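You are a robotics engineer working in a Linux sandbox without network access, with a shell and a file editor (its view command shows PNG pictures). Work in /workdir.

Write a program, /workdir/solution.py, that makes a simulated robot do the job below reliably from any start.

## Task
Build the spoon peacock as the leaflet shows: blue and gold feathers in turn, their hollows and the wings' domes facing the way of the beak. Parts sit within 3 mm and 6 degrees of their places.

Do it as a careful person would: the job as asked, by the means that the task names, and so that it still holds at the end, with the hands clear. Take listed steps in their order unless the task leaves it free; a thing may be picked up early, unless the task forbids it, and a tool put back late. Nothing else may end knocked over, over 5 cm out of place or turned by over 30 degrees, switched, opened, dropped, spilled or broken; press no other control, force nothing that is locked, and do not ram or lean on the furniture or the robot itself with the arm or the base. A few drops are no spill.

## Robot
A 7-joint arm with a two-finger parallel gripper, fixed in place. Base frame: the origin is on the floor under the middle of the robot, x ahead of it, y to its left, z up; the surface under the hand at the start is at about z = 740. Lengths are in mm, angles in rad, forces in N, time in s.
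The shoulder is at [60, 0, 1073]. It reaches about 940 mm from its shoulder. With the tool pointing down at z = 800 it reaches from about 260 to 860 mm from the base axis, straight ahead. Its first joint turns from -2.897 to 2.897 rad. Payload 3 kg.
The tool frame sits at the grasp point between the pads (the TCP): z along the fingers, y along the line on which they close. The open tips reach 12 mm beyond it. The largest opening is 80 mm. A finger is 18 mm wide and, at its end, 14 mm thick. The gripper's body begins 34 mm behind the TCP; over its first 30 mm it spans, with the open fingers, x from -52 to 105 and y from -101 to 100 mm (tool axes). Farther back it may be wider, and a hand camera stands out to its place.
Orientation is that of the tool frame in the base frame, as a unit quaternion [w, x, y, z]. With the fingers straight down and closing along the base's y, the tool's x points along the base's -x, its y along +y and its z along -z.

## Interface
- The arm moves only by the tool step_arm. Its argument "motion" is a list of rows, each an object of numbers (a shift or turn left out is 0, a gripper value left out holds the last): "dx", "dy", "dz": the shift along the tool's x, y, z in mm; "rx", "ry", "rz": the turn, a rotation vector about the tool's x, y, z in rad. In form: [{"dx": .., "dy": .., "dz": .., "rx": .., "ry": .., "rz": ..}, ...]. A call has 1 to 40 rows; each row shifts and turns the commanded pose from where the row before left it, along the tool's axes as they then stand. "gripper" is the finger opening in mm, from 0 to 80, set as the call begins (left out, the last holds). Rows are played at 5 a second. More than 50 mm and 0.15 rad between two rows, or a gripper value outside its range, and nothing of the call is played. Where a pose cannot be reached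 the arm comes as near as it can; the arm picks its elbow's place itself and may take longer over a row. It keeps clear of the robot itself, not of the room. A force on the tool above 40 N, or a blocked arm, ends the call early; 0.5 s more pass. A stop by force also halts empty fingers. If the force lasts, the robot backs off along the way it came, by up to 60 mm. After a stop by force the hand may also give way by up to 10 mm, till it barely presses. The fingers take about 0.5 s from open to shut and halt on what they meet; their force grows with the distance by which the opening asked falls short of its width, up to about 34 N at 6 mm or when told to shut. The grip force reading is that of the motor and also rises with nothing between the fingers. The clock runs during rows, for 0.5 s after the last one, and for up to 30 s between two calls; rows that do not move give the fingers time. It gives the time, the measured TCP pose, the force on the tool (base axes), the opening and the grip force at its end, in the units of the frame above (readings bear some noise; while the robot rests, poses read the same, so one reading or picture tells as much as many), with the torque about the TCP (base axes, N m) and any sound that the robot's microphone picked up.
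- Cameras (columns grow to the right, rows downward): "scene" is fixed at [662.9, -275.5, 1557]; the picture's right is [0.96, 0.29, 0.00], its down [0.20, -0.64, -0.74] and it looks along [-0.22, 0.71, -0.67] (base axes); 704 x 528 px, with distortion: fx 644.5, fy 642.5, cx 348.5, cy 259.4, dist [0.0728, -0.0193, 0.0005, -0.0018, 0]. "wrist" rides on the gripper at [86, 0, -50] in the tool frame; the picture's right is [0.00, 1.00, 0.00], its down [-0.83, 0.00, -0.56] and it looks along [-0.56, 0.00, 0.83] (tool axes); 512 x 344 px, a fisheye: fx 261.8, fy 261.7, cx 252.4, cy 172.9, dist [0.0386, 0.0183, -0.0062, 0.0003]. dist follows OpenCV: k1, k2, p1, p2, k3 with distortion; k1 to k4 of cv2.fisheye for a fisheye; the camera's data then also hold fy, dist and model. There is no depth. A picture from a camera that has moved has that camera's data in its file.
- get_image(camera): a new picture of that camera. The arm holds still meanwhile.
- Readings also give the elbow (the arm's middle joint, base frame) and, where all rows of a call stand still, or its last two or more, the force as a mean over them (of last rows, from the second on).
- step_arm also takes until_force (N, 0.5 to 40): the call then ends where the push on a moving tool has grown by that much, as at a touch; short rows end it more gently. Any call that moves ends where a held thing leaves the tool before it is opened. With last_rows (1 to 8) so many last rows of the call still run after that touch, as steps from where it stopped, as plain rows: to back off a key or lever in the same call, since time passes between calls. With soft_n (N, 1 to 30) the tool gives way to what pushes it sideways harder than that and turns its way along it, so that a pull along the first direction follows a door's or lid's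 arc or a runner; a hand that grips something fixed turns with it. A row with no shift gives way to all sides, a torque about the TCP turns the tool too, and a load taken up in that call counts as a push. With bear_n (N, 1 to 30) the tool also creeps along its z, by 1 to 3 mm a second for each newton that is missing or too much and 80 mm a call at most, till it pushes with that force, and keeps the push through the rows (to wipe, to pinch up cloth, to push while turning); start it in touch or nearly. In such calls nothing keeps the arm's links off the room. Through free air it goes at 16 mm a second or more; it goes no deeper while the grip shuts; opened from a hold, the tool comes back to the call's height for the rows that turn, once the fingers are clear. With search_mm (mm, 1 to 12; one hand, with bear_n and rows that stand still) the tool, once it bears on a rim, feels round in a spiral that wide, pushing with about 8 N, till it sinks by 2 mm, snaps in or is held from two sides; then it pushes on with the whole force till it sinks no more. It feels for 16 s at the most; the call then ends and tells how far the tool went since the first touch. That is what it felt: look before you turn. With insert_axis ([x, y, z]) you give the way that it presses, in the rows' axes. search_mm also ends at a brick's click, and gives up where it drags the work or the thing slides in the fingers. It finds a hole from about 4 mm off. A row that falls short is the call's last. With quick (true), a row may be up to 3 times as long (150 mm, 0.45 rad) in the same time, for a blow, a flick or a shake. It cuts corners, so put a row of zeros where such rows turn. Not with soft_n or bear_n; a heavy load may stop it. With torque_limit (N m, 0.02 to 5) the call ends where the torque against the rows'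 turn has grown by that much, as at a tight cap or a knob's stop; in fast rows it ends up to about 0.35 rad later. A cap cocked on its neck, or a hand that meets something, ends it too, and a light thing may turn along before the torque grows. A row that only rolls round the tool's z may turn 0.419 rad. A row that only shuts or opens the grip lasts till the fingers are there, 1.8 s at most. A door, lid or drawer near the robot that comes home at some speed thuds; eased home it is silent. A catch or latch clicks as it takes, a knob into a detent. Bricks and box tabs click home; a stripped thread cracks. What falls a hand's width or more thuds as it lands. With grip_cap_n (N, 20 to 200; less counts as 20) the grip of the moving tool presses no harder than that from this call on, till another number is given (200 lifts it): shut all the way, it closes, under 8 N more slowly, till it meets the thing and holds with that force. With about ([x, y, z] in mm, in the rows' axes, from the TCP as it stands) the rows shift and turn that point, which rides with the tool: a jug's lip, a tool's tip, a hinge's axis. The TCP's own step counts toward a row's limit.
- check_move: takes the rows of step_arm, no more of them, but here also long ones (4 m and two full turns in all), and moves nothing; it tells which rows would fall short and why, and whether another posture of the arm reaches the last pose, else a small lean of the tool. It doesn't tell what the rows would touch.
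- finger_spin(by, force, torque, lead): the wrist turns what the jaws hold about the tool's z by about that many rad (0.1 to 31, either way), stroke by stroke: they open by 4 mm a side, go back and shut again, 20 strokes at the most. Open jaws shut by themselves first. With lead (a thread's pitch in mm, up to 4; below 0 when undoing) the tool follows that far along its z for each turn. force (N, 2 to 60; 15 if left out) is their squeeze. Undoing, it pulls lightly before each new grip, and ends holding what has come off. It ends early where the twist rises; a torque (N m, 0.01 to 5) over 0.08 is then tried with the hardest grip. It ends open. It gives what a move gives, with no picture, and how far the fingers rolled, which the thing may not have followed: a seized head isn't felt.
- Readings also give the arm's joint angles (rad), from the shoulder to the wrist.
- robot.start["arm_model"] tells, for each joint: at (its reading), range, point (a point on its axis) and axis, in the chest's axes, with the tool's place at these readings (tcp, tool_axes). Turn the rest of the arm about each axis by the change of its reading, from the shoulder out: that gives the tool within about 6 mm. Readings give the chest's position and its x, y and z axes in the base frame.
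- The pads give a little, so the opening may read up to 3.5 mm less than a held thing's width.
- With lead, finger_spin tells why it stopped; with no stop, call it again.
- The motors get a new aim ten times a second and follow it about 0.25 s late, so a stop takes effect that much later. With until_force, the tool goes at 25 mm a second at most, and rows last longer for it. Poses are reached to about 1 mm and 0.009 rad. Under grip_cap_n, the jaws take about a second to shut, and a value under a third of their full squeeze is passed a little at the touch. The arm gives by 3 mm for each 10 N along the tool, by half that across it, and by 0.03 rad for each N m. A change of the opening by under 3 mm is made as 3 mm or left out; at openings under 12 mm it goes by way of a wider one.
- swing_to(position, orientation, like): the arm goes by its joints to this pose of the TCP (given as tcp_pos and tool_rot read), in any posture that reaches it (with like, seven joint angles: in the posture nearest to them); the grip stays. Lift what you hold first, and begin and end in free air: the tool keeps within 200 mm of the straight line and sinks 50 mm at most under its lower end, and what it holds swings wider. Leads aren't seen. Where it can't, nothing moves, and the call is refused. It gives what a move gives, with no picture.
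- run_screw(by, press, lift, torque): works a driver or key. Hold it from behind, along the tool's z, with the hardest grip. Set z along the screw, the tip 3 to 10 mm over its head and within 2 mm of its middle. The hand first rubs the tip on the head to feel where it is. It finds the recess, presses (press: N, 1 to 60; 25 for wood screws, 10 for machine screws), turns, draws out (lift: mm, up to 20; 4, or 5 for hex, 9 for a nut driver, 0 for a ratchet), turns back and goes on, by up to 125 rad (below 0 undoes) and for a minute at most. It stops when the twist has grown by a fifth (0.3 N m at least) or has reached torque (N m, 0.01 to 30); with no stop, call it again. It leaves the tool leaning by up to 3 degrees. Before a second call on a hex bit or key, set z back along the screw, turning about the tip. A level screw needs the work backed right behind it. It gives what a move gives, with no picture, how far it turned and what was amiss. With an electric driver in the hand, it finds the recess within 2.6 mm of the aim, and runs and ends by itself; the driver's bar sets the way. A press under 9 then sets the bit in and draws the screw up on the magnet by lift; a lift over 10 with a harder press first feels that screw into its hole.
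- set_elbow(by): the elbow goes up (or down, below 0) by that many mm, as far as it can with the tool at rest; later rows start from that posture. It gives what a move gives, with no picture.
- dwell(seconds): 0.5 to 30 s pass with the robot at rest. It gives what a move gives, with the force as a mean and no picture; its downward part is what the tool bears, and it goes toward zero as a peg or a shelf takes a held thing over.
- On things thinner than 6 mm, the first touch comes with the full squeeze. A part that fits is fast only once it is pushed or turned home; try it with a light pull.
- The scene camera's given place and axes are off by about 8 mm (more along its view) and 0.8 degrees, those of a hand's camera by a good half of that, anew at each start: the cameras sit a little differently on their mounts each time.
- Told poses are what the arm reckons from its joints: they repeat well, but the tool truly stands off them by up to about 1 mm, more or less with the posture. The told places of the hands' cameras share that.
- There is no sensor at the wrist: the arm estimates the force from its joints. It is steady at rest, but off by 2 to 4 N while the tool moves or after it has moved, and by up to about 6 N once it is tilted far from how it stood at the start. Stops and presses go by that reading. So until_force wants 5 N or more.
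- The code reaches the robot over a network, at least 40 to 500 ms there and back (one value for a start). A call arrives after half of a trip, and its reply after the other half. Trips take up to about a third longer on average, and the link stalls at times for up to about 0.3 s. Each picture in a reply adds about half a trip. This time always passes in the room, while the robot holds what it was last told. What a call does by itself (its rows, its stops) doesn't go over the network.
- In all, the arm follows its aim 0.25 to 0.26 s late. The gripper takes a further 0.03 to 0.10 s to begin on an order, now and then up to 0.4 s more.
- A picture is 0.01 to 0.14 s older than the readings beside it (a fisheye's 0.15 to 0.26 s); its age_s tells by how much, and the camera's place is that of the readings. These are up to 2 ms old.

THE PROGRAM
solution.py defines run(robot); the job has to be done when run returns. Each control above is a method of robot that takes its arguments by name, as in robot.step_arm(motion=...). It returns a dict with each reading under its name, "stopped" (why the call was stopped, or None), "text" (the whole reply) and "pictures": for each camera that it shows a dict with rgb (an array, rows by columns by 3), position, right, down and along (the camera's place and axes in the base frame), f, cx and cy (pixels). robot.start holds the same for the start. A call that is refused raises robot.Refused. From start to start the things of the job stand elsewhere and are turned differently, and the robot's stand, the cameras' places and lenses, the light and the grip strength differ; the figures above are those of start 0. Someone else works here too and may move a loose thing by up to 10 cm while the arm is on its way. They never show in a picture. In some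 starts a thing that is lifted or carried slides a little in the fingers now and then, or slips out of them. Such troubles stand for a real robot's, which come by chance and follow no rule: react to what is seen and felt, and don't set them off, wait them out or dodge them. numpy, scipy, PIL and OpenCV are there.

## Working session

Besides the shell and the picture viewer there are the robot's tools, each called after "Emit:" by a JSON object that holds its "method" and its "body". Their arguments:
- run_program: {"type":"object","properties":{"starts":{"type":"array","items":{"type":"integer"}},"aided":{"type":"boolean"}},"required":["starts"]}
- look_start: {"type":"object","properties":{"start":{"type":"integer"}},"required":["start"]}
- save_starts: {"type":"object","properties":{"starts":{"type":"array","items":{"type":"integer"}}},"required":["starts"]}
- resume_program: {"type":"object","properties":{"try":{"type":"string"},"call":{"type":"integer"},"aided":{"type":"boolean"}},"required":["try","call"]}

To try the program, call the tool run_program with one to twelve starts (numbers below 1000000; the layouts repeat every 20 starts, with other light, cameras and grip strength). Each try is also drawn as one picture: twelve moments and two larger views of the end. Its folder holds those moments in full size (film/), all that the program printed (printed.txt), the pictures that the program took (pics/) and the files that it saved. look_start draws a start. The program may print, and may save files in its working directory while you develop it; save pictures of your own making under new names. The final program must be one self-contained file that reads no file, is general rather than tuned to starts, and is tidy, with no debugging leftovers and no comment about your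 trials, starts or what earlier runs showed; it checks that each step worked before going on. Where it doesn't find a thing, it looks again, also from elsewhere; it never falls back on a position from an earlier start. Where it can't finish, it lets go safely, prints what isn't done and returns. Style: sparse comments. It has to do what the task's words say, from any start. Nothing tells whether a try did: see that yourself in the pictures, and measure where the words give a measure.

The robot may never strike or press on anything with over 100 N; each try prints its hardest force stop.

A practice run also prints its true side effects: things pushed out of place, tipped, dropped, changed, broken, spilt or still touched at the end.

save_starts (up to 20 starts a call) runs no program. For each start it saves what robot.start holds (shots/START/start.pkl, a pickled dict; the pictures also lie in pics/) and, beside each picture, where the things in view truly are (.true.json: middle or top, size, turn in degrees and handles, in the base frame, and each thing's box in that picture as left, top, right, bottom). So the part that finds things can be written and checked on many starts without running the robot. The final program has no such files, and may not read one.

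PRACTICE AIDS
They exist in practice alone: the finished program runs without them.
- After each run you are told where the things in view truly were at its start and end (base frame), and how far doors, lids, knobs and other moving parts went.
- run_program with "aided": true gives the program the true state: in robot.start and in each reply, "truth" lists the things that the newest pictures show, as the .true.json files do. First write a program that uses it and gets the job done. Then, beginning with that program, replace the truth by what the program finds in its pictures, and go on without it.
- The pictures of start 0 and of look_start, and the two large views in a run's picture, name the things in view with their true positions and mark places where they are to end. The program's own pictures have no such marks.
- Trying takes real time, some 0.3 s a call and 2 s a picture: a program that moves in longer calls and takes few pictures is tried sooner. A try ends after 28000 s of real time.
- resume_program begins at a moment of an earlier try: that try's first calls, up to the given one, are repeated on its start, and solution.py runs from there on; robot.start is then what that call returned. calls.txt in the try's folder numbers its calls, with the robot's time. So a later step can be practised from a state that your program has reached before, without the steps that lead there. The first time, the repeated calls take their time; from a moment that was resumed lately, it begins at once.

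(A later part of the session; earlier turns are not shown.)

```bash
cd /workdir; cat src/a_geometry.py src/b_shapes.py
```

```text
"""Builds the spoon peacock.

Lengths are in mm and angles in degrees, except for joint angles and rotation vectors.
Poses are 4x4 matrices. In the frame of every part, z is up and the beak's way is -y.
"""
import itertools
from collections import Counter
from contextlib import suppress

import cv2
import numpy as np
from scipy.spatial import ConvexHull, cKDTree
from scipy.spatial.transform import Rotation

EYE = np.eye(4)


class Trouble(Exception):
    """A step did not work."""


class Moved(Trouble):
    """Something is not where it was last seen."""


class NoWay(Trouble):
    """The arm cannot get to a pose."""


class Slipped(Trouble):
    """What was held has left the fingers."""


# ---------------------------------------------------------------- geometry

def unit(v):
    v = np.asarray(v, float)
    return v / np.maximum(np.linalg.norm(v, axis=-1, keepdims=True), 1e-12)


def frame(rotation=EYE[:3, :3], position=(0, 0, 0)):
    pose = np.eye(4)
    pose[:3, :3], pose[:3, 3] = rotation, position
    return pose


def shift(x=0, y=0, z=0):
    return frame(position=(x, y, z))


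def turn(vector):
    return frame(Rotation.from_rotvec(vector).as_matrix())


def rx(angle):
    return turn([np.radians(angle), 0, 0])


def ry(angle):
    return turn([0, np.radians(angle), 0])


def rz(angle):
    return turn([0, 0, np.radians(angle)])


def inv(pose):
    return frame(pose[:3, :3].T, -pose[:3, :3].T @ pose[:3, 3])


def apply(pose, points):
    return np.asarray(points, float) @ pose[:3, :3].T + pose[:3, 3]


def rotvec(poses):
    return Rotation.from_matrix(poses[..., :3, :3]).as_rotvec()


def twist(x):
    """Pose from a shift and a rotation vector in degrees."""
    return shift(*x[:3]) @ turn(np.radians(x[3:]))


def untwist(pose):
    return np.r_[pose[:3, 3], np.degrees(rotvec(pose))]


def bearing(v):
    return np.degrees(np.arctan2(v[1], v[0]))


def ranked(items, merits, count=6):
    """The best items that have any merit."""
    return [items[k] for k in np.argsort(merits)[::-1][:count] if merits[k] > 0]


def raised(pose, height):
    return shift(z=height) @ pose


def line(a, b, step, angle):
    """Poses from a (left out) to b, at most step and angle apart."""
    d, w = b[:3, 3] - a[:3, 3], rotvec(inv(a) @ b)
    n = int(np.ceil(max(np.linalg.norm(d) / step, np.degrees(np.linalg.norm(w)) / angle, 1)))
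    return [shift(*(d * t)) @ a @ turn(w * t) for t in np.arange(1, n + 1) / n]


def hand(point, yaw, lean=0):
    """Tool pointing down at point, its camera toward yaw and its body leaning toward the camera."""
    return shift(*point) @ rz(yaw) @ ry(lean) @ rx(180)


# ---------------------------------------------------------------- shapes

def box(x, y, z):
    """Corners of a box; a single number is a half width."""
    return np.array(list(itertools.product(*[(-s, s) if np.isscalar(s) else s for s in (x, y, z)])), float)


def lathe(profile, n=20):
    angles = np.arange(n) * 2 * np.pi / n
    return np.array([(r * np.cos(a), r * np.sin(a), z) for r, z in profile for a in angles])


def egg(radii, centre, n=20):
    h = np.linspace(-np.pi / 2, np.pi / 2, n // 2 + 1)
    return lathe(zip(np.cos(h) + 1e-3, np.sin(h)), n) * radii + centre


def rod(a, b, radius, end_radius=None, n=8):
    axis = np.subtract(b, a)
    z = unit(axis)
    x = unit(np.cross(z, [0.3, 0.5, 0.8]))
    profile = [(radius, 0), (end_radius or radius, np.linalg.norm(axis))]
    return apply(frame(np.c_[x, np.cross(z, x), z], a), lathe(profile, n))


def strap(knots, thickness):
    """Solids along (half width, y, z) knots, with an oval section."""
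    knots = np.array(knots, float)
    across = np.cross(unit(np.gradient(knots * (0, 1, 1), axis=0)), (1, 0, 0))
    t = (np.arange(10)[:, None] + 0.5) * np.pi / 5
    rings = [knot * (0, 1, 1) + knot * (1, 0, 0) * np.cos(t) + thickness / 2 * way * np.sin(t)
             for knot, way in zip(knots, across)]
    return [np.vstack(pair) for pair in zip(rings, rings[1:])]


def bowl(width, length, centre, depth):
    """A spoon's bowl, with its dome at y = depth."""
    t = np.arange(28) * 2 * np.pi / 28
    outline = np.c_[width * np.sin(t) * (1 - 0.17 * np.cos(t)), 0 * t, length * np.cos(t)]
    rings = [(1, -0.85 * np.sign(depth))] + [(s, depth * (1 - s ** 2.4)) for s in (1, 0.9, 0.75, 0.55, 0.3, 0.05)]
    return np.vstack([outline * s + (0, y, centre) for s, y in rings])


class Shape:
    """A union of convex solids: its edges serve the eye, its skin the clearance checks."""

    def __init__(self, solids, edge_step=1.5, skin_step=4.0, seams=True):
        self.corners = np.vstack(solids)
        self.faces, edges, skin = [], [], []
        for index, solid in enumerate(solids):
            hull = ConvexHull(solid)
            planes = hull.equations
            self.faces.append(planes[np.unique(planes.round(4), axis=0, return_index=True)[1]])
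            for face, (triangle, neighbours) in enumerate(zip(hull.simplices, hull.neighbors)):
                skin.append(self.fill(solid[triangle], skin_step))
                for k, other in enumerate(neighbours):
                    if other > face and planes[face, :3] @ planes[other, :3] < 0.99999:
                        a, b = solid[np.delete(triangle, k)]
                        length = np.linalg.norm(b - a)
                        n = max(1, round(length / edge_step))
                        edges += [np.r_[a + (b - a) * (i + 0.5) / n, unit(b - a), planes[face, :3],
                                        planes[other, :3], length / n, index] for i in range(n)]
        edges = np.array(edges)
        for index, planes in enumerate(self.faces):
            outside = (edges[:, :3] @ planes[:, :3].T + planes[:, 3]).max(1) > (-0.02 if seams else 0.02)
            edges = edges[outside | (edges[:, 13] == index)]
        self.points, self.tangents, self.left, self.right = np.split(edges[:, :12], 4, axis=1)
        self.lengths, self.owner = edges[:, 12], edges[:, 13]
        self.crease = (self.left * self.right).sum(1) < 0.6
        self.lengths = self.lengths * np.where(np.abs(self.points / (4.1, 1.1, 2.1)).max(1) < 1, 4, 1)  # a tang's tip counts more
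        skin = np.vstack([self.corners] + skin)
        self.skin = skin[np.unique((skin / skin_step).round(), axis=0, return_index=True)[1]]
        self.middle = self.skin.mean(0)
        self.balls = [(s.mean(0), np.linalg.norm(s - s.mean(0), axis=1).max()) for s in solids]

    @staticmethod
    def fill(triangle, step):
        n = int(np.linalg.norm(triangle - np.roll(triangle, 1, 0), axis=1).max() / step) + 1
        i, j = np.triu_indices(n + 1)
        return np.c_[i, j - i, n - j] / n @ triangle

    def hides(self, points, eye, owner=None):
        hidden = np.zeros(len(points), bool)
        sight = unit(points - eye)
        for index, (planes, (centre, radius)) in enumerate(zip(self.faces, self.balls)):
            near = (sight @ (centre - eye)) ** 2 > (centre - eye) @ (centre - eye) - radius ** 2
            near = np.flatnonzero(near if owner is None else near & (owner != index))
            if not len(near):
                continue
            a = points[near] @ planes[:, :3].T + planes[:, 3] + 0.05
            b = planes[:, :3] @ eye + planes[:, 3] + 0.05
            t = a / np.where(a == b, 1e-9, a - b)
            hidden[near] |= np.where(b < a, t, 0).max(1).clip(0) < np.where(b > a, t, 1).min(1).clip(None, 1)
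        return hidden

    def outline(self, eye):
        """Indices of the edge points that show from eye."""
        sight = unit(eye - self.points)
        a, b = (self.left * sight).sum(1), (self.right * sight).sum(1)
        shown = np.flatnonzero(((a > 0) != (b > 0)) | (self.crease & (a > 0.1) & (b > 0.1)))
        return shown[~self.hides(self.points[shown], eye, self.owner[shown])]


def make_shapes():
    def tang(length):
        return np.vstack([box(2.6, 0.5, (0, 0.1)), box(4, 1, (2, length))])

    def socket(pose, length):
        return apply(pose, box(6.3, 3.45, (-length, 0)))

    fan_rim = [(54.6 * np.sin(a), y, 54.6 * np.cos(a))
               for a in np.radians(np.arange(-63, 64, 18)) for y in (-3.85, 3.85)]
    spine = np.c_[np.linspace(3.5, 3, 11), (0.2, -1.7, -2.6, -2.4, -0.3, 2.3, 3.9, 4.4, 4.2, 2.1, -2.3),
                  (20, 25, 29, 33, 39, 46, 52, 57, 62, 68, 76)]
    pins = [lathe([(3, 28), (3, 79), (2, 80)]) + (x, -16, 0) for x in (-12, 12)]
    pegs = [lathe([(3, 20), (3, 30)], 8) + (x, 50, 0) for x in (-77, -53)]
    return {
        "leaflet": Shape([apply(rx(60), box(210, (0, 297), (-1, 0))), box(210, (0, 150), (0, 1))], 12, 14),
        "block": Shape([box(105, 100, (0, 20)), box((40, 50), (65, 75), (20, 50))] + pegs, 5, 9),
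        "rack": Shape([box(100, 65, (0, 20))], 5, 9),
        "plinth": Shape([box(69.55, 54.55, (0, 27.6)), box(5, (33, 43), (28, 68))] + pins, 2.5, 6),
        "fan": Shape([np.array(fan_rim + [(0, -3.85, -4.8), (0, 3.85, -4.8)]), box(7.3, 7.3, (-28, 2.4))]),
        "feather": Shape([np.vstack([tang(20), box(2.35, 1, (90, 91))]), bowl(14, 23.8, 112, 6.1)]),
        "tang": Shape([tang(18)], 0.5),
        "tube": Shape([lathe([(5.85, 0), (5.85, 34)])]),
        "body": Shape([egg((23, 34.8, 18), (0, 0, 36.2), 28), socket(shift(0, -21.9, 70), 24)]
                      + [socket(shift(28.3 * s, 12.1, 62.5) @ ry(45 * s), 24) for s in (-1, 1)]
                      + [lathe([(5.5, 0), (5.5, 25)]) + (x, 0, 0) for x in (-12, 12)]),
        "wing": Shape([tang(25), bowl(18.1, 29, 53, -8.1)]),
        "neck": Shape([tang(21), egg((8.3, 10.6, 7.4), (0, -5.5, 81.4)), socket(shift(0, -4, 102), 17),
                       rod((0, -13, 80.4), (0, -29.4, 79.1), 3.2, 0.3)] + strap(spine, 1.9), seams=False),
        "crest": Shape([tang(28)] + [s for x, z in ((-11, 46), (0, 48), (11, 46))
                                     for s in (egg(2.5, (x, 0, z), 10), rod((x / 5, 0, 27), (x, 0, z), 1.1))], 1.0, 3),
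    }


class Thing:
    """A shape whose pose is kept relative to what carries it."""

    def __init__(self, name, shape, parent=None, local=EYE):
        self.name, self.shape, self.parent, self.local = name, shape, parent, local

    @property
    def pose(self):
        return self.local if self.parent is None else self.parent.pose @ self.local

    @pose.setter
    def pose(self, pose):
        self.local = pose if self.parent is None else inv(self.parent.pose) @ pose

    def rest_on(self, parent):
        pose, self.parent = self.pose, parent
        self.pose = pose

    def stack(self):
        """This thing and those that bear it, from the lowest up."""
        return (self.parent.stack() if isinstance(self.parent, Thing) else []) + [self]

    def rides(self, other):
        return any(other in (thing, thing.parent) for thing in self.stack())
```

```bash
cd /workdir; cat src/c_arm.py
```

```text
# ---------------------------------------------------------------- arm

BOARDS = ("block", "rack", "plinth")


def hand_boxes(opening):
    """Lower and upper corners of boxes round the hand, in the tool frame."""
    h = opening / 2
    boxes = [((-20, -103, -64), (20, 103, -34)), ((-31, -104, -122), (31, 104, -64)),
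             ((-53, -18, -81), (-20, 18, -41)), ((75, -16, -84), (114, 16, -41)), ((20, -8, -104), (90, 8, -62)),
             ((-47, -92, -160), (47, 47, -105))]
    for near, far, low, high in ((h, h + 14.5, -8, 12), (h + 4, h + 20, -15, -8), (h + 10, h + 27, -34, -15)):
        boxes += [((-9.5, near, low), (9.5, far, high)), ((-9.5, -far, low), (9.5, -near, high))]
    return np.array(boxes, float)


class Chain:
    """Kinematics of the arm, for many postures at once."""

    def __init__(self, start):
        model, chest = start["arm_model"], np.array(start["chest position"])
        self.zero = np.array(model["at"])
        self.low, self.high = np.array(model["range"]).T
        self.points, self.axes = np.array(model["point"]) + chest, unit(model["axis"])
        axes = Rotation.from_matrix(np.array(model["tool_axes"]).T).as_matrix()
        self.tool = frame(axes, np.array(model["tcp"]) + chest)

    def forward(self, q):
        pose = np.tile(EYE, (len(q), 1, 1))
        axes, points = [], []
        for angle, axis, point in zip((q - self.zero).T, self.axes, self.points):
            axes.append(pose[:, :3, :3] @ axis)
            points.append(pose[:, :3, :3] @ point + pose[:, :3, 3])
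            cross = np.cross(np.eye(3), axis)
            step = np.tile(EYE, (len(q), 1, 1))
            step[:, :3, :3] += np.sin(angle)[:, None, None] * cross + (1 - np.cos(angle))[:, None, None] * cross @ cross
            step[:, :3, 3] = point - step[:, :3, :3] @ point
            pose = pose @ step
        return pose @ self.tool, np.stack(axes, 1), np.stack(points, 1)

    def balls(self, q):
        """Centres and radii of balls round the forearm and the wrist."""
        pose, axes, points = self.forward(q)
        centres = [points[:, 5] + side * axes[:, 5] - back * axes[:, 4]
                   for side, back in ((0, 0), (80, 0), (95, 80), (65, 160), (0, 220), (0, 300))]
        centres += [pose[:, :3, 3] - back * pose[:, :3, 2] for back in (185, 235)]
        return np.dstack([np.stack(centres, 1), np.tile((62, 60, 48, 55, 68, 70, 62, 60), (len(q), 1))])

    def step(self, q, goals, wish):
        """The least step of the joints toward the goals, and how far off these were."""
        pose, axes, points = self.forward(q)
        error = np.c_[(goals - pose)[:, :3, 3] / 300, rotvec(goals[:, :3, :3] @ pose[:, :3, :3].transpose(0, 2, 1))]
        jac = np.concatenate([np.cross(axes, pose[:, None, :3, 3] - points) / 300, axes], 2)
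        inverse = jac @ np.linalg.inv(jac.transpose(0, 2, 1) @ jac + 1e-3 * np.eye(6))
        step = wish + (inverse @ (error[..., None] - jac.transpose(0, 2, 1) @ wish[..., None]))[..., 0]
        step /= np.maximum(1, np.abs(step).max(1, keepdims=True) / 0.4)
        return np.clip(q + step, self.low, self.high), np.linalg.norm(error, axis=1)

    def strain(self, q):
        return (2 * q - self.low - self.high) / (self.high - self.low)

    def room(self, q):
        return np.minimum(np.minimum(q - self.low, self.high - q).min(1), q[:, 3] - 0.5)

    def solve(self, goals, seeds):
        """Elbow-up postures near the seeds, and how much room each leaves (below 0: out of reach)."""
        q = np.array(np.broadcast_to(seeds, (len(goals), 7)))
        for iteration in range(30):
            q, error = self.step(q, goals, -(self.strain(q) ** 9 + 0.5 * q * np.eye(7)[2]) * (iteration < 24))
        return q, np.where(error < 0.004, np.minimum(self.room(q), 2 * np.hypot(q[:, 5], q[:, 4] / 8)), -1)

    def follow(self, q, poses):
        """The postures that the arm takes along closely spaced poses; None if it would fall short."""
        postures = [np.array([q])]
        for pose in poses:
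            q, error = self.step(postures[-1], pose[None], -0.4 * self.strain(postures[-1]) ** 31)
            if error[0] > 0.2:
                return None
            postures.append(q)
        return np.vstack(postures[1:])

    def postures(self, goals):
        """The roomiest posture for each goal."""
        goals = np.tile(goals, (2, 1, 1))
        azimuth = np.arctan2(goals[:, 1, 3], goals[:, 0, 3] - self.points[0, 0])
        roll = (azimuth + np.pi - np.arctan2(goals[:, 1, 0], goals[:, 0, 0])) % (2 * np.pi)
        seeds = np.tile([0, 0.2, 0, 2.0, 0, 0.9, 0], (len(goals), 1))
        seeds[:, 0], seeds[:, 6] = azimuth, roll - np.repeat([0, 2 * np.pi], len(goals) // 2)
        q, room = self.solve(goals, np.clip(seeds, self.low, self.high))
        q, room = q.reshape(2, -1, 7), room.reshape(2, -1)
        best = (np.minimum(room, 0.6) - 0.2 * np.abs(q[..., 2]) * (room > 0)).argmax(0), np.arange(room.shape[1])
        return q[best], room[best]


class Room:
    """What stands on the table."""

    def __init__(self, table):
        self.table, self.things, self.stakes = table, [], []

    def cloud(self, skip=()):
        clouds = [apply(t.pose, t.shape.skin) for t in self.things if t not in skip]
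        return np.vstack(clouds + [np.zeros((1, 3))])

    def outside(self, spots):
        """How far the spots are outside of the stretch of table on which the boards and the leaflet have stood."""
        planes = ConvexHull(np.array(self.stakes)[:, :2]).equations
        return (spots[..., :2] @ planes[:, :2].T + planes[:, 2]).max(-1)

    def ground(self, points):
        """Height of the table or the board under each point."""
        heights = np.full(points.shape[:-1], self.table)
        for board in self.things:
            if board.name in BOARDS:
                size = board.shape.corners[:8].max(0)
                heights[(np.abs(apply(inv(board.pose), points)[..., :2]) < size[:2]).all(-1)] = self.table + size[2]
        return heights

    def settled(self, shape, pose, reach=24):
        """The pose after it has tipped and sunk until its middle lies lowest."""
        tilts = np.radians(np.mgrid[-1:1.01:0.08, -1:1.01:0.08, :1].reshape(3, -1).T * reach)
        for tilts in (tilts, tilts / 10):
            middle = apply(pose, shape.middle)
            points = (apply(pose, np.vstack([shape.corners, shape.skin[::3]])) - middle) @ Rotation.from_rotvec(-tilts).as_matrix() + middle
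            lifts = (self.ground(points) - points[..., 2]).max(1)
            best = (lifts + 20 * (tilts ** 2).sum(1)).argmin()
            pose = shift(*middle + (0, 0, lifts[best])) @ turn(tilts[best]) @ shift(*-middle) @ pose
        return pose

    def clearance(self, poses, opening, cloud, balls=None, load=()):
        """Per pose, the least gap from the hand, the forearm and the load to the cloud and the table."""
        boxes = np.array([*hand_boxes(opening), *load])
        middle, half = boxes.mean(1), (boxes[:, 1] - boxes[:, 0]) / 2
        cloud, gaps = np.ascontiguousarray(cloud.T), []

        def within(points, low, high):
            return points[:, ((points > low[:, None]) & (points < high[:, None])).all(0)]

        for k, pose in enumerate(poses):
            gap = (apply(pose, middle)[:, 2] - half @ np.abs(pose[2, :3])).min() - self.table
            near = within(pose[:3, :3].T @ (cloud - pose[:3, 3:]), boxes.min((0, 1)) - 30, boxes.max((0, 1)) + 30)
            squares = sum(np.maximum(np.abs(near[i] - middle[:, i, None]) - half[:, i, None], 0) ** 2 for i in range(3))
            gap = min(gap, np.sqrt(squares.min(initial=900)))
            if balls is not None:
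                centres, radii = balls[k, :, :3], balls[k, :, 3]
                near = within(cloud, centres.min(0) - 100, centres.max(0) + 100)
                reach = np.sqrt(sum((near[i] - centres[:, i, None]) ** 2 for i in range(3)).min(1, initial=1e4))
                gap = min(gap, (np.minimum(reach, centres[:, 2] - self.table) - radii).min())
            gaps.append(gap)
        return np.array(gaps)


class Router:
    """Finds a clear way for the arm: out into the open at both ends, and across by the joints."""

    def __init__(self, arm, goal):
        self.chain, self.room, self.opening = arm.chain, arm.room, arm.opening
        self.cloud, self.load = arm.room.cloud(arm.carried()), arm.load()
        (q_goal,), (spare,) = self.chain.postures([goal])
        if spare < 0.02:
            raise NoWay("a pose is out of reach")
        self.ends, self.postures = np.array([arm.aim, goal]), np.array([arm.reading["joint angles"], q_goal])
        self.gaps = self.clearance(self.ends, self.postures).clip(None, 22)
        self.spare = min(0.1, self.chain.room(self.postures).min() - 0.04)
        self.random, self.care = np.random.default_rng(int(10 * arm.reading["time"])), 1.0

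    def clearance(self, poses, q):
        return self.room.clearance(poses, self.opening, self.cloud, self.chain.balls(q), self.load)

    def clear(self, poses, q):
        """Whether the gaps are wide enough: they have to grow with the distance from the ends."""
        if q is None or self.chain.room(q).min() < min(self.spare, self.spare * self.care):
            return False
        away = np.linalg.norm((poses[:, None] - self.ends)[:, :, :2] * (100, 100, 100, 1), axis=(2, 3))
        wanted = (self.gaps - 0.3 * np.abs(self.gaps) - 0.3 + 0.15 * away).min(1).clip(None, 25)
        wanted = np.minimum(wanted, self.care * wanted)
        return all((self.clearance(poses[k::4], q[k::4]) >= wanted[k::4]).all() for k in range(min(4, len(q))))

    def leave(self, way, q, tidy):
        """Adds a step toward the open to the way; returns the posture there."""
        last = way[-1]
        inward = np.clip(560 - np.hypot(*last[:2, 3]), -40, 40) * unit(last[:3, 3] * (1, 1, 0))
        steps = [shift(*inward) @ raised(last, 35), raised(last, 40), last @ shift(z=-40)] * tidy
        steps += [shift(*inward / 4) @ raised(last, 15) @ twist(self.random.normal(size=6) * np.repeat([28, 7], 3))
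                  for _ in range(10)]
        for step in steps:
            poses = np.array(line(last, step, 10, 3))
            postures = self.chain.follow(q, poses)
            if self.clear(poses, postures):
                way.append(step)
                return postures[-1]
        return q

    def find(self):
        """The poses of the way, closely spaced."""
        for attempt, self.care in enumerate((1, 1, 0.6, 0.6, 0.6, 0.3, 0.3, 0.3, 0.3, 0.3)):
            ways, tips = [[end] for end in self.ends], self.postures.copy()
            for count in range(12):
                heights = [way[-1][2, 3] for way in ways]
                n = int(np.abs(tips[1] - tips[0]).max() / 0.03) + 2
                across = self.chain.forward(np.linspace(*tips, n))[0]
                across[:, 2, 3] = np.maximum(across[:, 2, 3], np.linspace(*heights, n))
                out, back = ([pose for a, b in zip(way, way[1:]) for pose in line(a, b, 10, 3)]
                             for way in (ways[0], ways[1][::-1]))
                poses = np.array([*across[1:-1], ways[1][-1], *back])
                if self.clear(poses, self.chain.follow(tips[0], poses)):
                    return out + list(poses)
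                for side in (0, 1):
                    if heights[side] < min(heights) + 20 + 15 * count:
                        tips[side] = self.leave(ways[side], tips[side], count >= attempt % 4)
        raise NoWay("no clear way was found")


class Arm:
    """Moves the tool, and keeps track of the commanded pose."""

    def __init__(self, robot, room):
        self.robot, self.room, self.chain = robot, room, Chain(robot.start)
        self.reading = robot.start
        self.aim = self.pose
        self.held, self.width = None, 0.0

    @property
    def pose(self):
        w, x, y, z = self.reading["tool_rot"]
        return frame(Rotation.from_quat([x, y, z, w]).as_matrix(), self.reading["tcp_pos"])

    @property
    def opening(self):
        return self.reading["opening"]

    @property
    def force(self):
        return np.array(self.reading["force"])

    def play(self, poses, **options):
        """Goes through the poses, a row each. Returns whether the last one was reached."""
        for first in range(0, len(poses), 40):
            rows = []
            for pose in poses[first:first + 40]:
                step = inv(self.aim) @ pose
                row = np.r_[step[:3, 3].round(1), rotvec(step).round(3)]
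                rows.append(dict(zip(("dx", "dy", "dz", "rx", "ry", "rz"), row.tolist())))
                self.aim = self.aim @ shift(*row[:3]) @ turn(row[3:])
            self.reading = self.robot.step_arm(motion=rows, **options)
            short = self.reading["stopped"] or "out of reach" in self.reading["text"]
            if short:
                self.aim = self.pose
            if self.held is not None and self.opening < max(0.7, self.width - 4):
                thing, self.held = self.held, None
                thing.rest_on(None)
                self.room.things.remove(thing)
                raise Slipped(f"the {thing.name} slipped out of the fingers")
            if short:
                return False
        return True

    def go(self, *goals, step=30, angle=6, **options):
        """Straight lines, with a rest at each goal."""
        poses, last = [], self.aim
        for goal in goals:
            poses += line(last, goal, step, angle) + [goal]
            last = goal
        return self.play(poses, **options)

    def grip(self, opening):
        self.play([self.aim] * 3, gripper=float(opening))
        return self.opening

    def seize(self, thing, width):
        if self.grip(0) < 0.7 or abs(self.opening - width + 0.5) > (3.0 if width < 10 else 3.5):
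            return False
        self.held, self.width = thing, self.opening
        thing.rest_on(self)
        return True

    def release(self, opening, parent):
        self.held.rest_on(parent)
        self.held = None
        self.grip(opening)

    def creep(self, goals, point=(0, 0, 0), tolerance=0.45):
        """Goes from goal to goal, and corrects the aim until a point on the tool is on their line."""
        lag, way = np.zeros(3), unit((goals[-1] - goals[0])[:3, 3])
        for k, goal in enumerate(goals + goals[-1:] * 4, 1):
            if not self.go(shift(*lag) @ goal, step=3, until_force=10):
                return False
            error = apply(goal, point) - apply(self.pose, point)
            if k >= len(goals) and np.linalg.norm(error - 0.6 * way * (way @ error)) < tolerance:
                break
            lag = np.clip(lag + 0.5 * error, -3, 3)
        return True

    def carried(self):
        return [t for t in self.room.things if self.held is not None and t.rides(self.held)]

    def load(self):
        """Boxes round what the hand carries, in the tool's frame."""
        chunks = [apply(inv(self.pose) @ t.pose, chunk) for t in self.carried()
                  for chunk in np.array_split(t.shape.skin[np.argsort(t.shape.skin[:, 2])], 5)]
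        return [(chunk.min(0), chunk.max(0)) for chunk in chunks]

    def lift_elbow(self):
        now = np.array([self.reading["joint angles"]])
        q, spare = self.chain.solve(self.pose[None], now)
        elbows = self.chain.forward(np.vstack([now, q]))[2][:, 3, 2]
        if spare[0] > 0.05 and elbows[1] > elbows[0] + 15:
            q = self.chain.step(np.linspace(now[0], q[0], 12), np.array([self.pose] * 12), np.zeros((12, 7)))[0]
            gaps = self.room.clearance([self.pose] * 12, self.opening, self.room.cloud(self.carried()), self.chain.balls(q))
            if gaps.min() >= min(gaps[0], 20):
                self.reading = self.robot.set_elbow(by=200)

    def travel(self, goal):
        """Takes a clear way to the goal, in long rows and with a rest at each corner."""
        step, angle = (45, 8) if self.held is None else (32, 6)
        for _ in range(3):
            way, poses = [self.aim] + Router(self, goal).find(), [self.aim]
            moves = unit(np.diff(np.array(way) * (100, 100, 100, 1), axis=0).reshape(-1, 16))
            for pose, after, bend in zip(way[1:], way[2:], (moves[1:] * moves[:-1]).sum(1) < 0.85):
                if bend or len(line(poses[-1], after, step, angle)) > 1:
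                    poses += line(poses[-1], pose, step, angle) + [pose] * int(bend)
            if self.play(poses[1:] + line(poses[-1], goal, step, angle) + [goal]):
                self.lift_elbow()
                self.aim = self.aim @ twist(untwist(inv(self.aim) @ self.pose) * np.repeat([0.5, 0.3], 3))
                return
            if self.reading["stopped"]:
                raise Moved("the arm was stopped on its way")
        raise NoWay("the arm does not get to its goal")

    def reach(self, goals):
        """Travels to the first of the goals to which there is a way. Returns which that is."""
        for index, goal in enumerate(goals):
            with suppress(NoWay):
                self.travel(goal)
                return index
        raise NoWay("no clear way was found")
```

```bash
cd /workdir; cat src/d_eye.py src/f_parts.py
```

```text
# ---------------------------------------------------------------- eye

DIRECTIONS = 8


def edge_kernels():
    v, u = np.mgrid[-4:5, -4:5]
    for angle in np.arange(DIRECTIONS) * np.pi / DIRECTIONS:
        across, along = u * np.cos(angle) + v * np.sin(angle), v * np.cos(angle) - u * np.sin(angle)
        kernel = across * np.exp(-across ** 2 / 1.3 - along ** 2 / 6)
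        yield (kernel / (kernel * across).sum()).astype(np.float32)


def sample(image, pixels, method=cv2.INTER_LINEAR):
    grid = pixels.reshape(len(pixels), -1, 2).astype(np.float32)
    return cv2.remap(image, grid, None, method).reshape(pixels.shape[:-1] + image.shape[2:])


class Picture:
    """A picture of the wrist camera, with the tool's pose and opening at the time."""

    def __init__(self, data, tool, opening):
        self.lens, self.tool, self.opening = data, tool, opening
        self.rgb = data["rgb"].astype(np.float32)
        self.size = np.array(self.rgb.shape[1::-1])
        smooth = cv2.GaussianBlur(self.rgb, (0, 0), 0.6)
        self.gradient = cv2.Sobel(smooth, -1, 1, 0) / 8, cv2.Sobel(smooth, -1, 0, 1) / 8
        power = np.array([cv2.transform(cv2.filter2D(self.rgb, -1, k) ** 2, np.ones((1, 3))) for k in edge_kernels()])
        self.noise = np.sqrt(np.quantile(power[:, ::4, ::4], 0.35))
        crosswise = np.roll(power, DIRECTIONS // 2, 0)
        peak = np.array([cv2.dilate(layer, np.ones((3, 3))) for layer in power])
        self.edgeness = power / (peak + crosswise + (3 * self.noise + 1) ** 2)

    def project(self, points):
        """Pixels of points in the camera's frame."""
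        lens, radius = self.lens, np.hypot(points[..., 0], points[..., 1]) + 1e-9
        theta = np.minimum(np.arctan2(radius, points[..., 2]), 1.5)
        scale = theta * np.polyval(np.r_[lens["dist"][::-1], 1], theta ** 2) / radius
        return points[..., :2] * scale[..., None] * (lens["f"], lens["fy"]) + (lens["cx"], lens["cy"])

    def inside(self, pixels):
        return ((pixels > 5) & (pixels < self.size - 6)).all(-1)

    def snap(self, pixels, normals, reach):
        """Offset along each normal to the nearest strong edge, and how far to trust it."""
        offsets = np.arange(-reach - 0.5, reach + 0.6, 0.5)
        tangents = normals[:, ::-1] * (1, -1)
        grid = (pixels[:, None, None] + offsets[:, None, None] * normals[:, None, None]
                + np.array([-1.2, 0, 1.2])[:, None] * tangents[:, None, None])
        slope = sum(sample(g, grid, cv2.INTER_CUBIC).mean(2) * n[:, None, None] for g, n in zip(self.gradient, normals.T))
        slope = np.linalg.norm(slope, axis=2)
        a, b, c = slope[:, :-2], slope[:, 1:-1], slope[:, 2:]
        merit = ((b >= a) & (b > c)) * np.sqrt(b) * np.exp(-(offsets[1:-1] / reach) ** 2)
        best = np.arange(len(pixels)), merit.argmax(1)
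        a, b, c = a[best], b[best], c[best]
        offset = offsets[1:-1][best[1]] + np.clip(0.25 * (a - c) / np.minimum(a - 2 * b + c, -1e-6), -0.5, 0.5)
        return offset, (merit[best] > 0) * b ** 4 / (b ** 4 + (3 * self.noise + 1) ** 4)


class Sighting:
    """The edge points of a thing that should show in a picture."""

    def __init__(self, eye, picture, thing, spacing=2.0):
        self.picture, self.thing = picture, thing
        pose, shape = eye.seen_pose(picture, thing), thing.shape
        shown = shape.outline(inv(pose)[:3, 3])
        points = apply(pose, shape.points[shown])
        pixels = picture.project(points)
        along = picture.project(points + 0.1 * shape.tangents[shown] @ pose[:3, :3].T) - pixels
        length = 10 * np.linalg.norm(along, axis=1) * shape.lengths[shown] * picture.inside(pixels)
        count = np.diff(np.cumsum(length) // spacing, prepend=0)
        keep = np.flatnonzero(count)
        keep = keep[~eye.hidden(picture, points[keep], thing)]
        self.local, self.weights = shape.points[shown[keep]], np.minimum(count[keep], 3)
        self.normals = unit(along[keep, ::-1] * (1, -1))
        bulge = points[keep] + 0.1 * (shape.left + shape.right)[shown[keep]] @ pose[:3, :3].T
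        self.outward = np.sign(((picture.project(bulge) - pixels[keep]) * self.normals).sum(1))
        self.direction = (np.arctan2(*self.normals.T[::-1]) / np.pi * DIRECTIONS).round().astype(int) % DIRECTIONS
        self.move(pose)

    def move(self, pose):
        self.points = apply(pose, self.local)
        self.pixels = self.picture.project(self.points)

    def jacobian(self, pivot):
        """Pixel motion for each unit of a twist in the pivot frame."""
        axes = pivot[:3, :3].T
        swing = np.radians(1) * np.cross(axes, (self.points - pivot[:3, 3])[:, None])
        motion = np.concatenate([np.broadcast_to(axes, swing.shape), swing], 1)
        return (self.picture.project(self.points[:, None] + 0.01 * motion) - self.pixels[:, None]) / 0.01

    def support(self, pixels):
        u, v = np.moveaxis(np.clip(pixels + 0.5, 0, self.picture.size - 1).astype(int), -1, 0)
        return self.picture.edgeness[self.direction, v, u] @ self.weights


class Eye:
    """Fits the poses of things to the edges in pictures."""

    def __init__(self, robot, arm, room):
        self.robot, self.arm, self.room = robot, arm, room
        data = robot.start["pictures"]["wrist"]
        axes = Rotation.from_matrix(np.c_[data["right"], data["down"], data["along"]]).as_matrix()
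        self.mount = inv(arm.pose) @ frame(axes, data["position"])
        self.doubt = 1.0
        self.finger = Shape([box(12, y, z) for y, z in
                             (((0.5, 18), (-9, 15)), ((3, 24), (-17, -8)), ((8, 31), (-36, -15)))], 3, 50)

    def look(self):
        return Picture(self.robot.get_image(camera="wrist")["pictures"]["wrist"], self.arm.pose, self.arm.opening)

    def seen_pose(self, picture, thing):
        """Pose of a thing in the frame of the camera when it took the picture."""
        return inv((self.arm.pose if thing.rides(self.arm) else picture.tool) @ self.mount) @ thing.pose

    def screens(self, picture, things):
        fingers = [(self.finger, inv(self.mount) @ rz(a) @ shift(y=picture.opening / 2)) for a in (0, 180)]
        return fingers + [(t.shape, self.seen_pose(picture, t)) for t in things]

    def hidden(self, picture, points, but=None):
        hidden = np.zeros(len(points), bool)
        for shape, pose in self.screens(picture, [t for t in self.room.things if t is not but]):
            hidden |= shape.hides(apply(inv(pose), points), inv(pose)[:3, 3])
        return hidden

    def cover(self, picture, things):
        """Mask of the pixels that the things and the fingers take up."""
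        mask = np.zeros(picture.rgb.shape[:2], np.uint8)
        for shape, pose in self.screens(picture, things):
            points = apply(pose, shape.points)
            for index in range(len(shape.faces)):
                ahead = points[(shape.owner == index) & (points[:, 2] > 0)]
                if len(ahead):
                    cv2.fillConvexPoly(mask, cv2.convexHull(picture.project(ahead).round().astype(np.int32)), 1)
        return cv2.dilate(mask, np.ones((5, 5)))

    def score(self, pictures, things):
        """The share of the expected edges that the pictures show."""
        sightings = [Sighting(self, p, t) for p in pictures for t in things]
        return sum(s.support(s.pixels) for s in sightings) / (sum(s.weights.sum() for s in sightings) + 10)

    def tint(self, pictures, point, channels):
        """How strongly the pictures show a colour at the point."""
        around = np.mgrid[-1:2, -1:2].reshape(2, -1).T
        tints = [np.log(sample(p.rgb, p.project(apply(inv(p.tool @ self.mount), point)) + around) + 8) @ channels
                 for p in pictures]
        return np.quantile(tints, 0.7)

    def search(self, pictures, thing, slack, pivot=EYE):
        """Tries many poses within the slack (a twist's spread about the pivot) and takes the best."""
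        sightings = [Sighting(self, p, thing, 3.0) for p in pictures]
        total = sum(s.weights.sum() for s in sightings) + 10
        jacobians = [s.jacobian(self.seen_pose(s.picture, thing) @ pivot) * np.array(slack)[:, None] for s in sightings]
        random, elite = np.random.default_rng(0), np.zeros((1, 6))
        for count, spread in ((2500, 1.0), (1200, 0.4), (800, 0.2), (500, 0.1), (400, 0.04)):
            tries = elite[random.integers(len(elite), size=count)] + spread * random.normal(size=(count, 6))
            tries = np.vstack([elite, tries * np.sign(slack)])
            merit = sum(s.support(s.pixels + np.tensordot(tries, j, (1, 1))) for s, j in zip(sightings, jacobians))
            elite = tries[np.argsort(0.006 * (tries ** 2).sum(1) - merit / total)[:count // 60]]
        thing.local = thing.local @ pivot @ twist(elite[0] * slack) @ inv(pivot)

    def fit(self, pictures, slacks, search=True, mount_slack=0.0, reach=2.5):
        """Fits things, each within its (slack, pivot); with mount_slack also the camera's mount.

        Blur makes outlines swell or shrink. For a held thing that is fitted too, lest it be taken for distance.
        """
        things = list(slacks)
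        before = [t.local @ slacks[t][1] for t in things] + [self.mount] + [p.tool @ self.mount for p in pictures]
        if search:
            for thing in things:
                self.search(pictures, thing, *slacks[thing])
        spread = np.concatenate([slacks[t][0] for t in things] + [np.repeat([4, 0.5], 3) * mount_slack]
                                + [np.repeat([0.15, 0.06], 3)] * len(pictures) + [[0.6]])
        stiffness = 1 / np.maximum(spread, 1e-4) ** 2
        wobble = np.zeros((len(pictures), 6))
        for reach in np.geomspace(reach, 1.5, 4 if reach < 3 else 7):
            now = [t.local @ slacks[t][1] for t in things] + [self.mount]
            drift = np.concatenate([untwist(inv(a) @ b) for a, b in zip(before, now)] + list(wobble) + [[0]])
            rows, offsets, trusts = [np.zeros((0, len(spread)))], [[]], [[]]
            for (k, picture), thing in itertools.product(enumerate(pictures), things):
                s = Sighting(self, picture, thing)
                if not len(s.pixels):
                    continue
                fixed = not thing.rides(self.arm)
                s.move(twist(-wobble[k] * fixed) @ self.seen_pose(picture, thing))
                columns = np.zeros((len(s.pixels), len(before), 6, 2))
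                for i, other in enumerate(things):
                    if thing.rides(other):
                        columns[:, i] = s.jacobian(self.seen_pose(picture, other) @ slacks[other][1])
                columns[:, len(things)] = -s.jacobian(EYE)
                columns[:, len(things) + 1 + k] = columns[:, len(things)] * fixed
                offset, trust = picture.snap(s.pixels, s.normals, reach)
                columns = (columns * s.normals[:, None, None]).sum(3).reshape(len(offset), -1)
                rows.append(np.c_[columns, s.outward * (not fixed)])
                offsets.append(offset)
                trusts.append(trust * s.weights)
            rows, offsets, trusts = map(np.concatenate, (rows, offsets, trusts))
            step = np.zeros(len(spread))
            for _ in range(4):
                weighted = rows.T * trusts / (1 + ((offsets - rows @ step) / (0.5 * reach)) ** 2) ** 2
                step = np.linalg.solve(weighted @ rows + np.diag(stiffness), weighted @ offsets - stiffness * drift)
            step = step[:-1].reshape(-1, 6)
            for thing, x in zip(things, step):
                thing.local = thing.local @ slacks[thing][1] @ twist(x) @ inv(slacks[thing][1])
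            self.mount = self.mount @ twist(step[len(things)])
            wobble += step[len(things) + 1:]
        return [self.score(pictures, [t]) for t in things]


# ---------------------------------------------------------------- the kit

X, Y = EYE[:2, :3]

# How parts lie when they do not stand in a place.
RESTS = {
    "fan": [rx(-90), EYE], "feather": [rx(-90), rx(90)], "tube": [rx(-90), EYE], "wing": [rx(-90), rx(90)], "crest": [rx(-90)],
    "neck": [ry(87.5) @ rz(-4.6), ry(-87.5) @ rz(4.6)],
    "body": [ry(80) @ rz(16), ry(-80) @ rz(-16), EYE, ry(68) @ rz(-35), ry(-68) @ rz(35), rx(-48), rx(48), rx(-125), rx(185)],
}

# The merit from which a match is beyond doubt, where it is not 0.8.
SURE = {"neck": 0.68, "body": 0.64, "fan": 0.7, "tube": 0.88}

# Where lying parts can be pinched: the point, the closing line, the width and how far the fingers may pass the point.
PINCHES = {
    "fan": [((0, 0, -13), X, 14.6, 6), ((0, 0, -19), X, 14.6, 6)],
    "feather": [((0, 0, 74), X, 6, 8), ((0, 0, 109), X, 28.4, 6)],
    "tube": [((0, 0, 27), X, 11.7, 5)],
    "body": [((0, -21.9, 65), X, 12.6, 5), ((0, -21.9, 65), Y, 6.9, 5), ((0, 0, 36.2), X, 46.5, 7), ((0, 0, 36.2), Y, 69.6, 7)],
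    "wing": [((0, 0, 49), X, 36.6, 6), ((0, 0, 22), X, 8, 8), ((0, 0, 12), X, 8, 8)],
    "neck": [((0, -4, 99), Y, 6.9, 5), ((0, 0, 10), Y, 2, 4), ((0, 4.3, 57), Y, 3.6, 4)],
    "crest": [((0, 0, 46), X, 27, 4), ((0, 0, 19), X, 8, 4)],
}

# Coloured spots of the parts, and the channels by which their colour is told.
GOLD, BLUE, TEAL = (1, 0, -1), (-1, 0, 1), (-1, 1, 0)
TINTS = {"fan": ((0, 0, 25), GOLD), "gold feather": ((0, 3, 112), GOLD), "blue feather": ((0, 3, 112), BLUE),
         "tube": ((0, 0, 17), GOLD), "neck": ((0, -18, 80), GOLD), "crest": ((0, 0, 48), TEAL)}

# How far beside its place a part is aimed, try after try.
ASIDE = (0, 0), (0, 0), (0, 1), (0, -1), (1.3, 0), (-1.3, 0)


class Place:
    """Where a part goes in along its -z: how deep, how far past home to aim, how far it is left to drop."""

    def __init__(self, owner, local, depth, push=1, drop=0):
        self.owner, self.local, self.depth, self.push, self.drop = owner, local, depth, push, drop
        self.key = owner, local.tobytes()

    @property
    def pose(self):
        return self.local if self.owner is None else self.owner.pose @ self.local

    def turned(self, angle):
        return Place(self.owner, self.local @ rz(angle), self.depth, self.push, self.drop)


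class Grip:
    """The tool's pose on a part, the part's width there and the opening to come with. A low grip touches the ground."""

    def __init__(self, pose, width, opening, cost=0.0, low=False):
        self.pose, self.width, self.opening, self.cost, self.low = pose, width, opening, cost, low


def make_grips(kind):
    def fanned(point, yaws, leans, width, opening, liked=0, tilt=0):
        return [Grip(shift(*point) @ rx(tilt) @ hand((0, 0, 0), yaw, lean), width, opening, abs(lean - liked) / 40)
                for yaw in yaws for lean in leans]

    return {
        "plinth": fanned((0, -16, 68), (90, -90), (0,), 30, 50) + fanned((0, -16, 77), (-90,), (15, 30), 30, 50)
        + fanned((0, -37.9, 128), (-90,), (15, 25), 12.5, 26),
        "fan": fanned((0, 0, 30), (0, 180), (0, -15, 15, -30, -45, -58), 7.6, 24),
        "feather": fanned((0, 2.65, 116), (0, 180), (0, -15, 15, -30), 6.7, 26, tilt=1.7),
        "tube": fanned((0, 0, 33), (-90, -70, -110, -50, -130), (20, 10, 30), 11.4, 24, 20),
        "body": fanned((0, -21.9, 66), (-90,), (15, 25, 5), 12.5, 26, 15),
        "wing": fanned((0, -1, 60), (-90,), (30, 40), 34.6, 41, 30) + fanned((0, -1, 62.5), (-90,), (22,), 34, 41, 30)
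        + fanned((0, -3.7, 60), (0, 180), (0,), 8.5, 24),
        "neck": fanned((0, -4, 100), (-90,), (30, 20, 40), 12.5, 26, 30)
        + fanned((0, -4, 100), (-90, 90), (0,), 12.5, 26, 30),
        "crest": fanned((0, 0, 31), (0, 180), (0, -15, 15), 4.2, 16),
    }[kind]


class Part(Thing):
    """A part of the peacock. While it stands in a place, rest is how it was last known to sit there.

    While it is held, trust is by how much a fit has to be better before it is believed to have slid.
    """

    def __init__(self, name, shapes, home, seat, lean):
        self.kind = name.split()[-1]
        super().__init__(name, shapes[self.kind])
        self.home, self.seat, self.grips = home, seat, make_grips(self.kind)
        self.tip = np.array([0, 0, self.shape.corners[:, 2].min()])
        self.tang = None if self.kind in ("fan", "tube", "body") else shapes["tang"]
        self.pivot = shift(*self.tip) @ shift(z=8)
        self.play = {"fan": 0.25, "tube": 0.4, "body": 0.7}.get(self.kind, 1.7)
        self.place = self.rest = self.goal = self.down = None
        self.unsure = self.fallen = False
        self.trust, self.misses, self.searched = 0.0, Counter(), []
        if home:
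            self.stand(home, rx(lean))

    def stand(self, place, lean=EYE):
        self.place, self.parent = place, place.owner
        self.local = self.rest = place.local @ self.pivot @ lean @ inv(self.pivot)
        self.grips = make_grips(self.kind)

    def lie(self, room):
        """Notes that the part lies loose, and works out the grips that its bed allows."""
        self.rest_on(None)
        self.place, self.grips = None, make_grips(self.kind)
        for rank, (point, axis, width, depth) in enumerate(PINCHES[self.kind]):
            point, closing = apply(self.pose, point), self.pose[:3, :3] @ axis
            dome_up = width > 20 and self.pose[2, 1] * {"feather": 1, "wing": -1}.get(self.kind, 0) > 0
            if dome_up or abs(closing[2]) > 0.6:
                continue
            down = unit(closing * closing[2] - (0, 0, 1))
            beside = point + np.outer(np.linspace(-1, 1, 9), closing) * (width / 2 + 20)
            ground = room.ground(beside)
            room_below = (beside[:, 2] - np.where(ground < point[2], ground, room.table)).min() / -down[2] - 1
            corner = frame(np.c_[np.cross(closing, down), closing, down], point + down * min(depth, room_below))
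            for flip, lean in itertools.product((0, 180), (0, 25, 38, 46)):
                pose = corner @ rz(flip) @ ry(lean) @ shift(9.5 * np.sign(lean), 0, -12)
                x, y, z = apply(inv(pose) @ self.pose, self.shape.points).T
                y = y[(np.abs(x) < 9.5) & (z < 13.5)]
                if len(y) and width - 3 < np.ptp(y) < width + 1:
                    pose, opening = pose @ shift(y=(y.min() + y.max()) / 2), min(width + 13, 79)
                    if room.clearance([pose], opening, apply(self.pose, self.shape.skin))[0] > 0.3:
                        self.grips.append(Grip(inv(self.pose) @ pose, np.ptp(y), opening, rank / 2, room_below < depth - 1.5))

    def offset(self, place):
        """Where the part is, as a twist from its home in that place."""
        return untwist(inv(place.pose @ self.pivot) @ self.pose @ self.pivot)


def make_parts(shapes, block, rack, plinth):
    """The parts in the leaflet's order."""
    def part(name, home, seat, lean=0.0):
        parts.append(Part(name, shapes, home, seat, lean))
        return parts[-1]

    parts = []
    fan = part("fan", Place(block, shift(45, 70, 50), 28, 1, 17), Place(plinth, shift(0, 38, 68), 28, 12))
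    for colour, y, slots in (("gold", -40, zip((-50, 0, 50), (-36, 0, 36))),
                             ("blue", 40, zip((-75, -25, 25, 75), (-54, -18, 18, 54)))):
        for x, angle in slots:
            part(f"{colour} feather", Place(rack, shift(x, y, 4), 16), Place(fan, ry(angle) @ shift(z=34), 20), -3.15)
    for x, side in ((20, -1), (70, 1)):
        part("tube", Place(block, shift(x, 5, 20), 1), Place(plinth, shift(12 * side, -16, 28), 52, 0, 36))
    body = part("body", Place(block, shift(-65, 50, 20), 10), Place(plinth, shift(0, -16, 62), 18, 3))
    for x, side in ((-20, 1), (-75, -1)):
        part("wing", Place(block, shift(x, -70, 4), 16),
             Place(body, shift(28.3 * side, 12.1, 62.5) @ ry(45 * side) @ shift(z=-17), 17), 2.5)
    neck = part("neck", None, Place(body, shift(0, -21.9, 53), 17, 3))
    part("crest", Place(block, shift(30, -70, 4), 16), Place(neck, shift(0, -4, 88.5), 13.5, 2), 1.5)
    return parts
```

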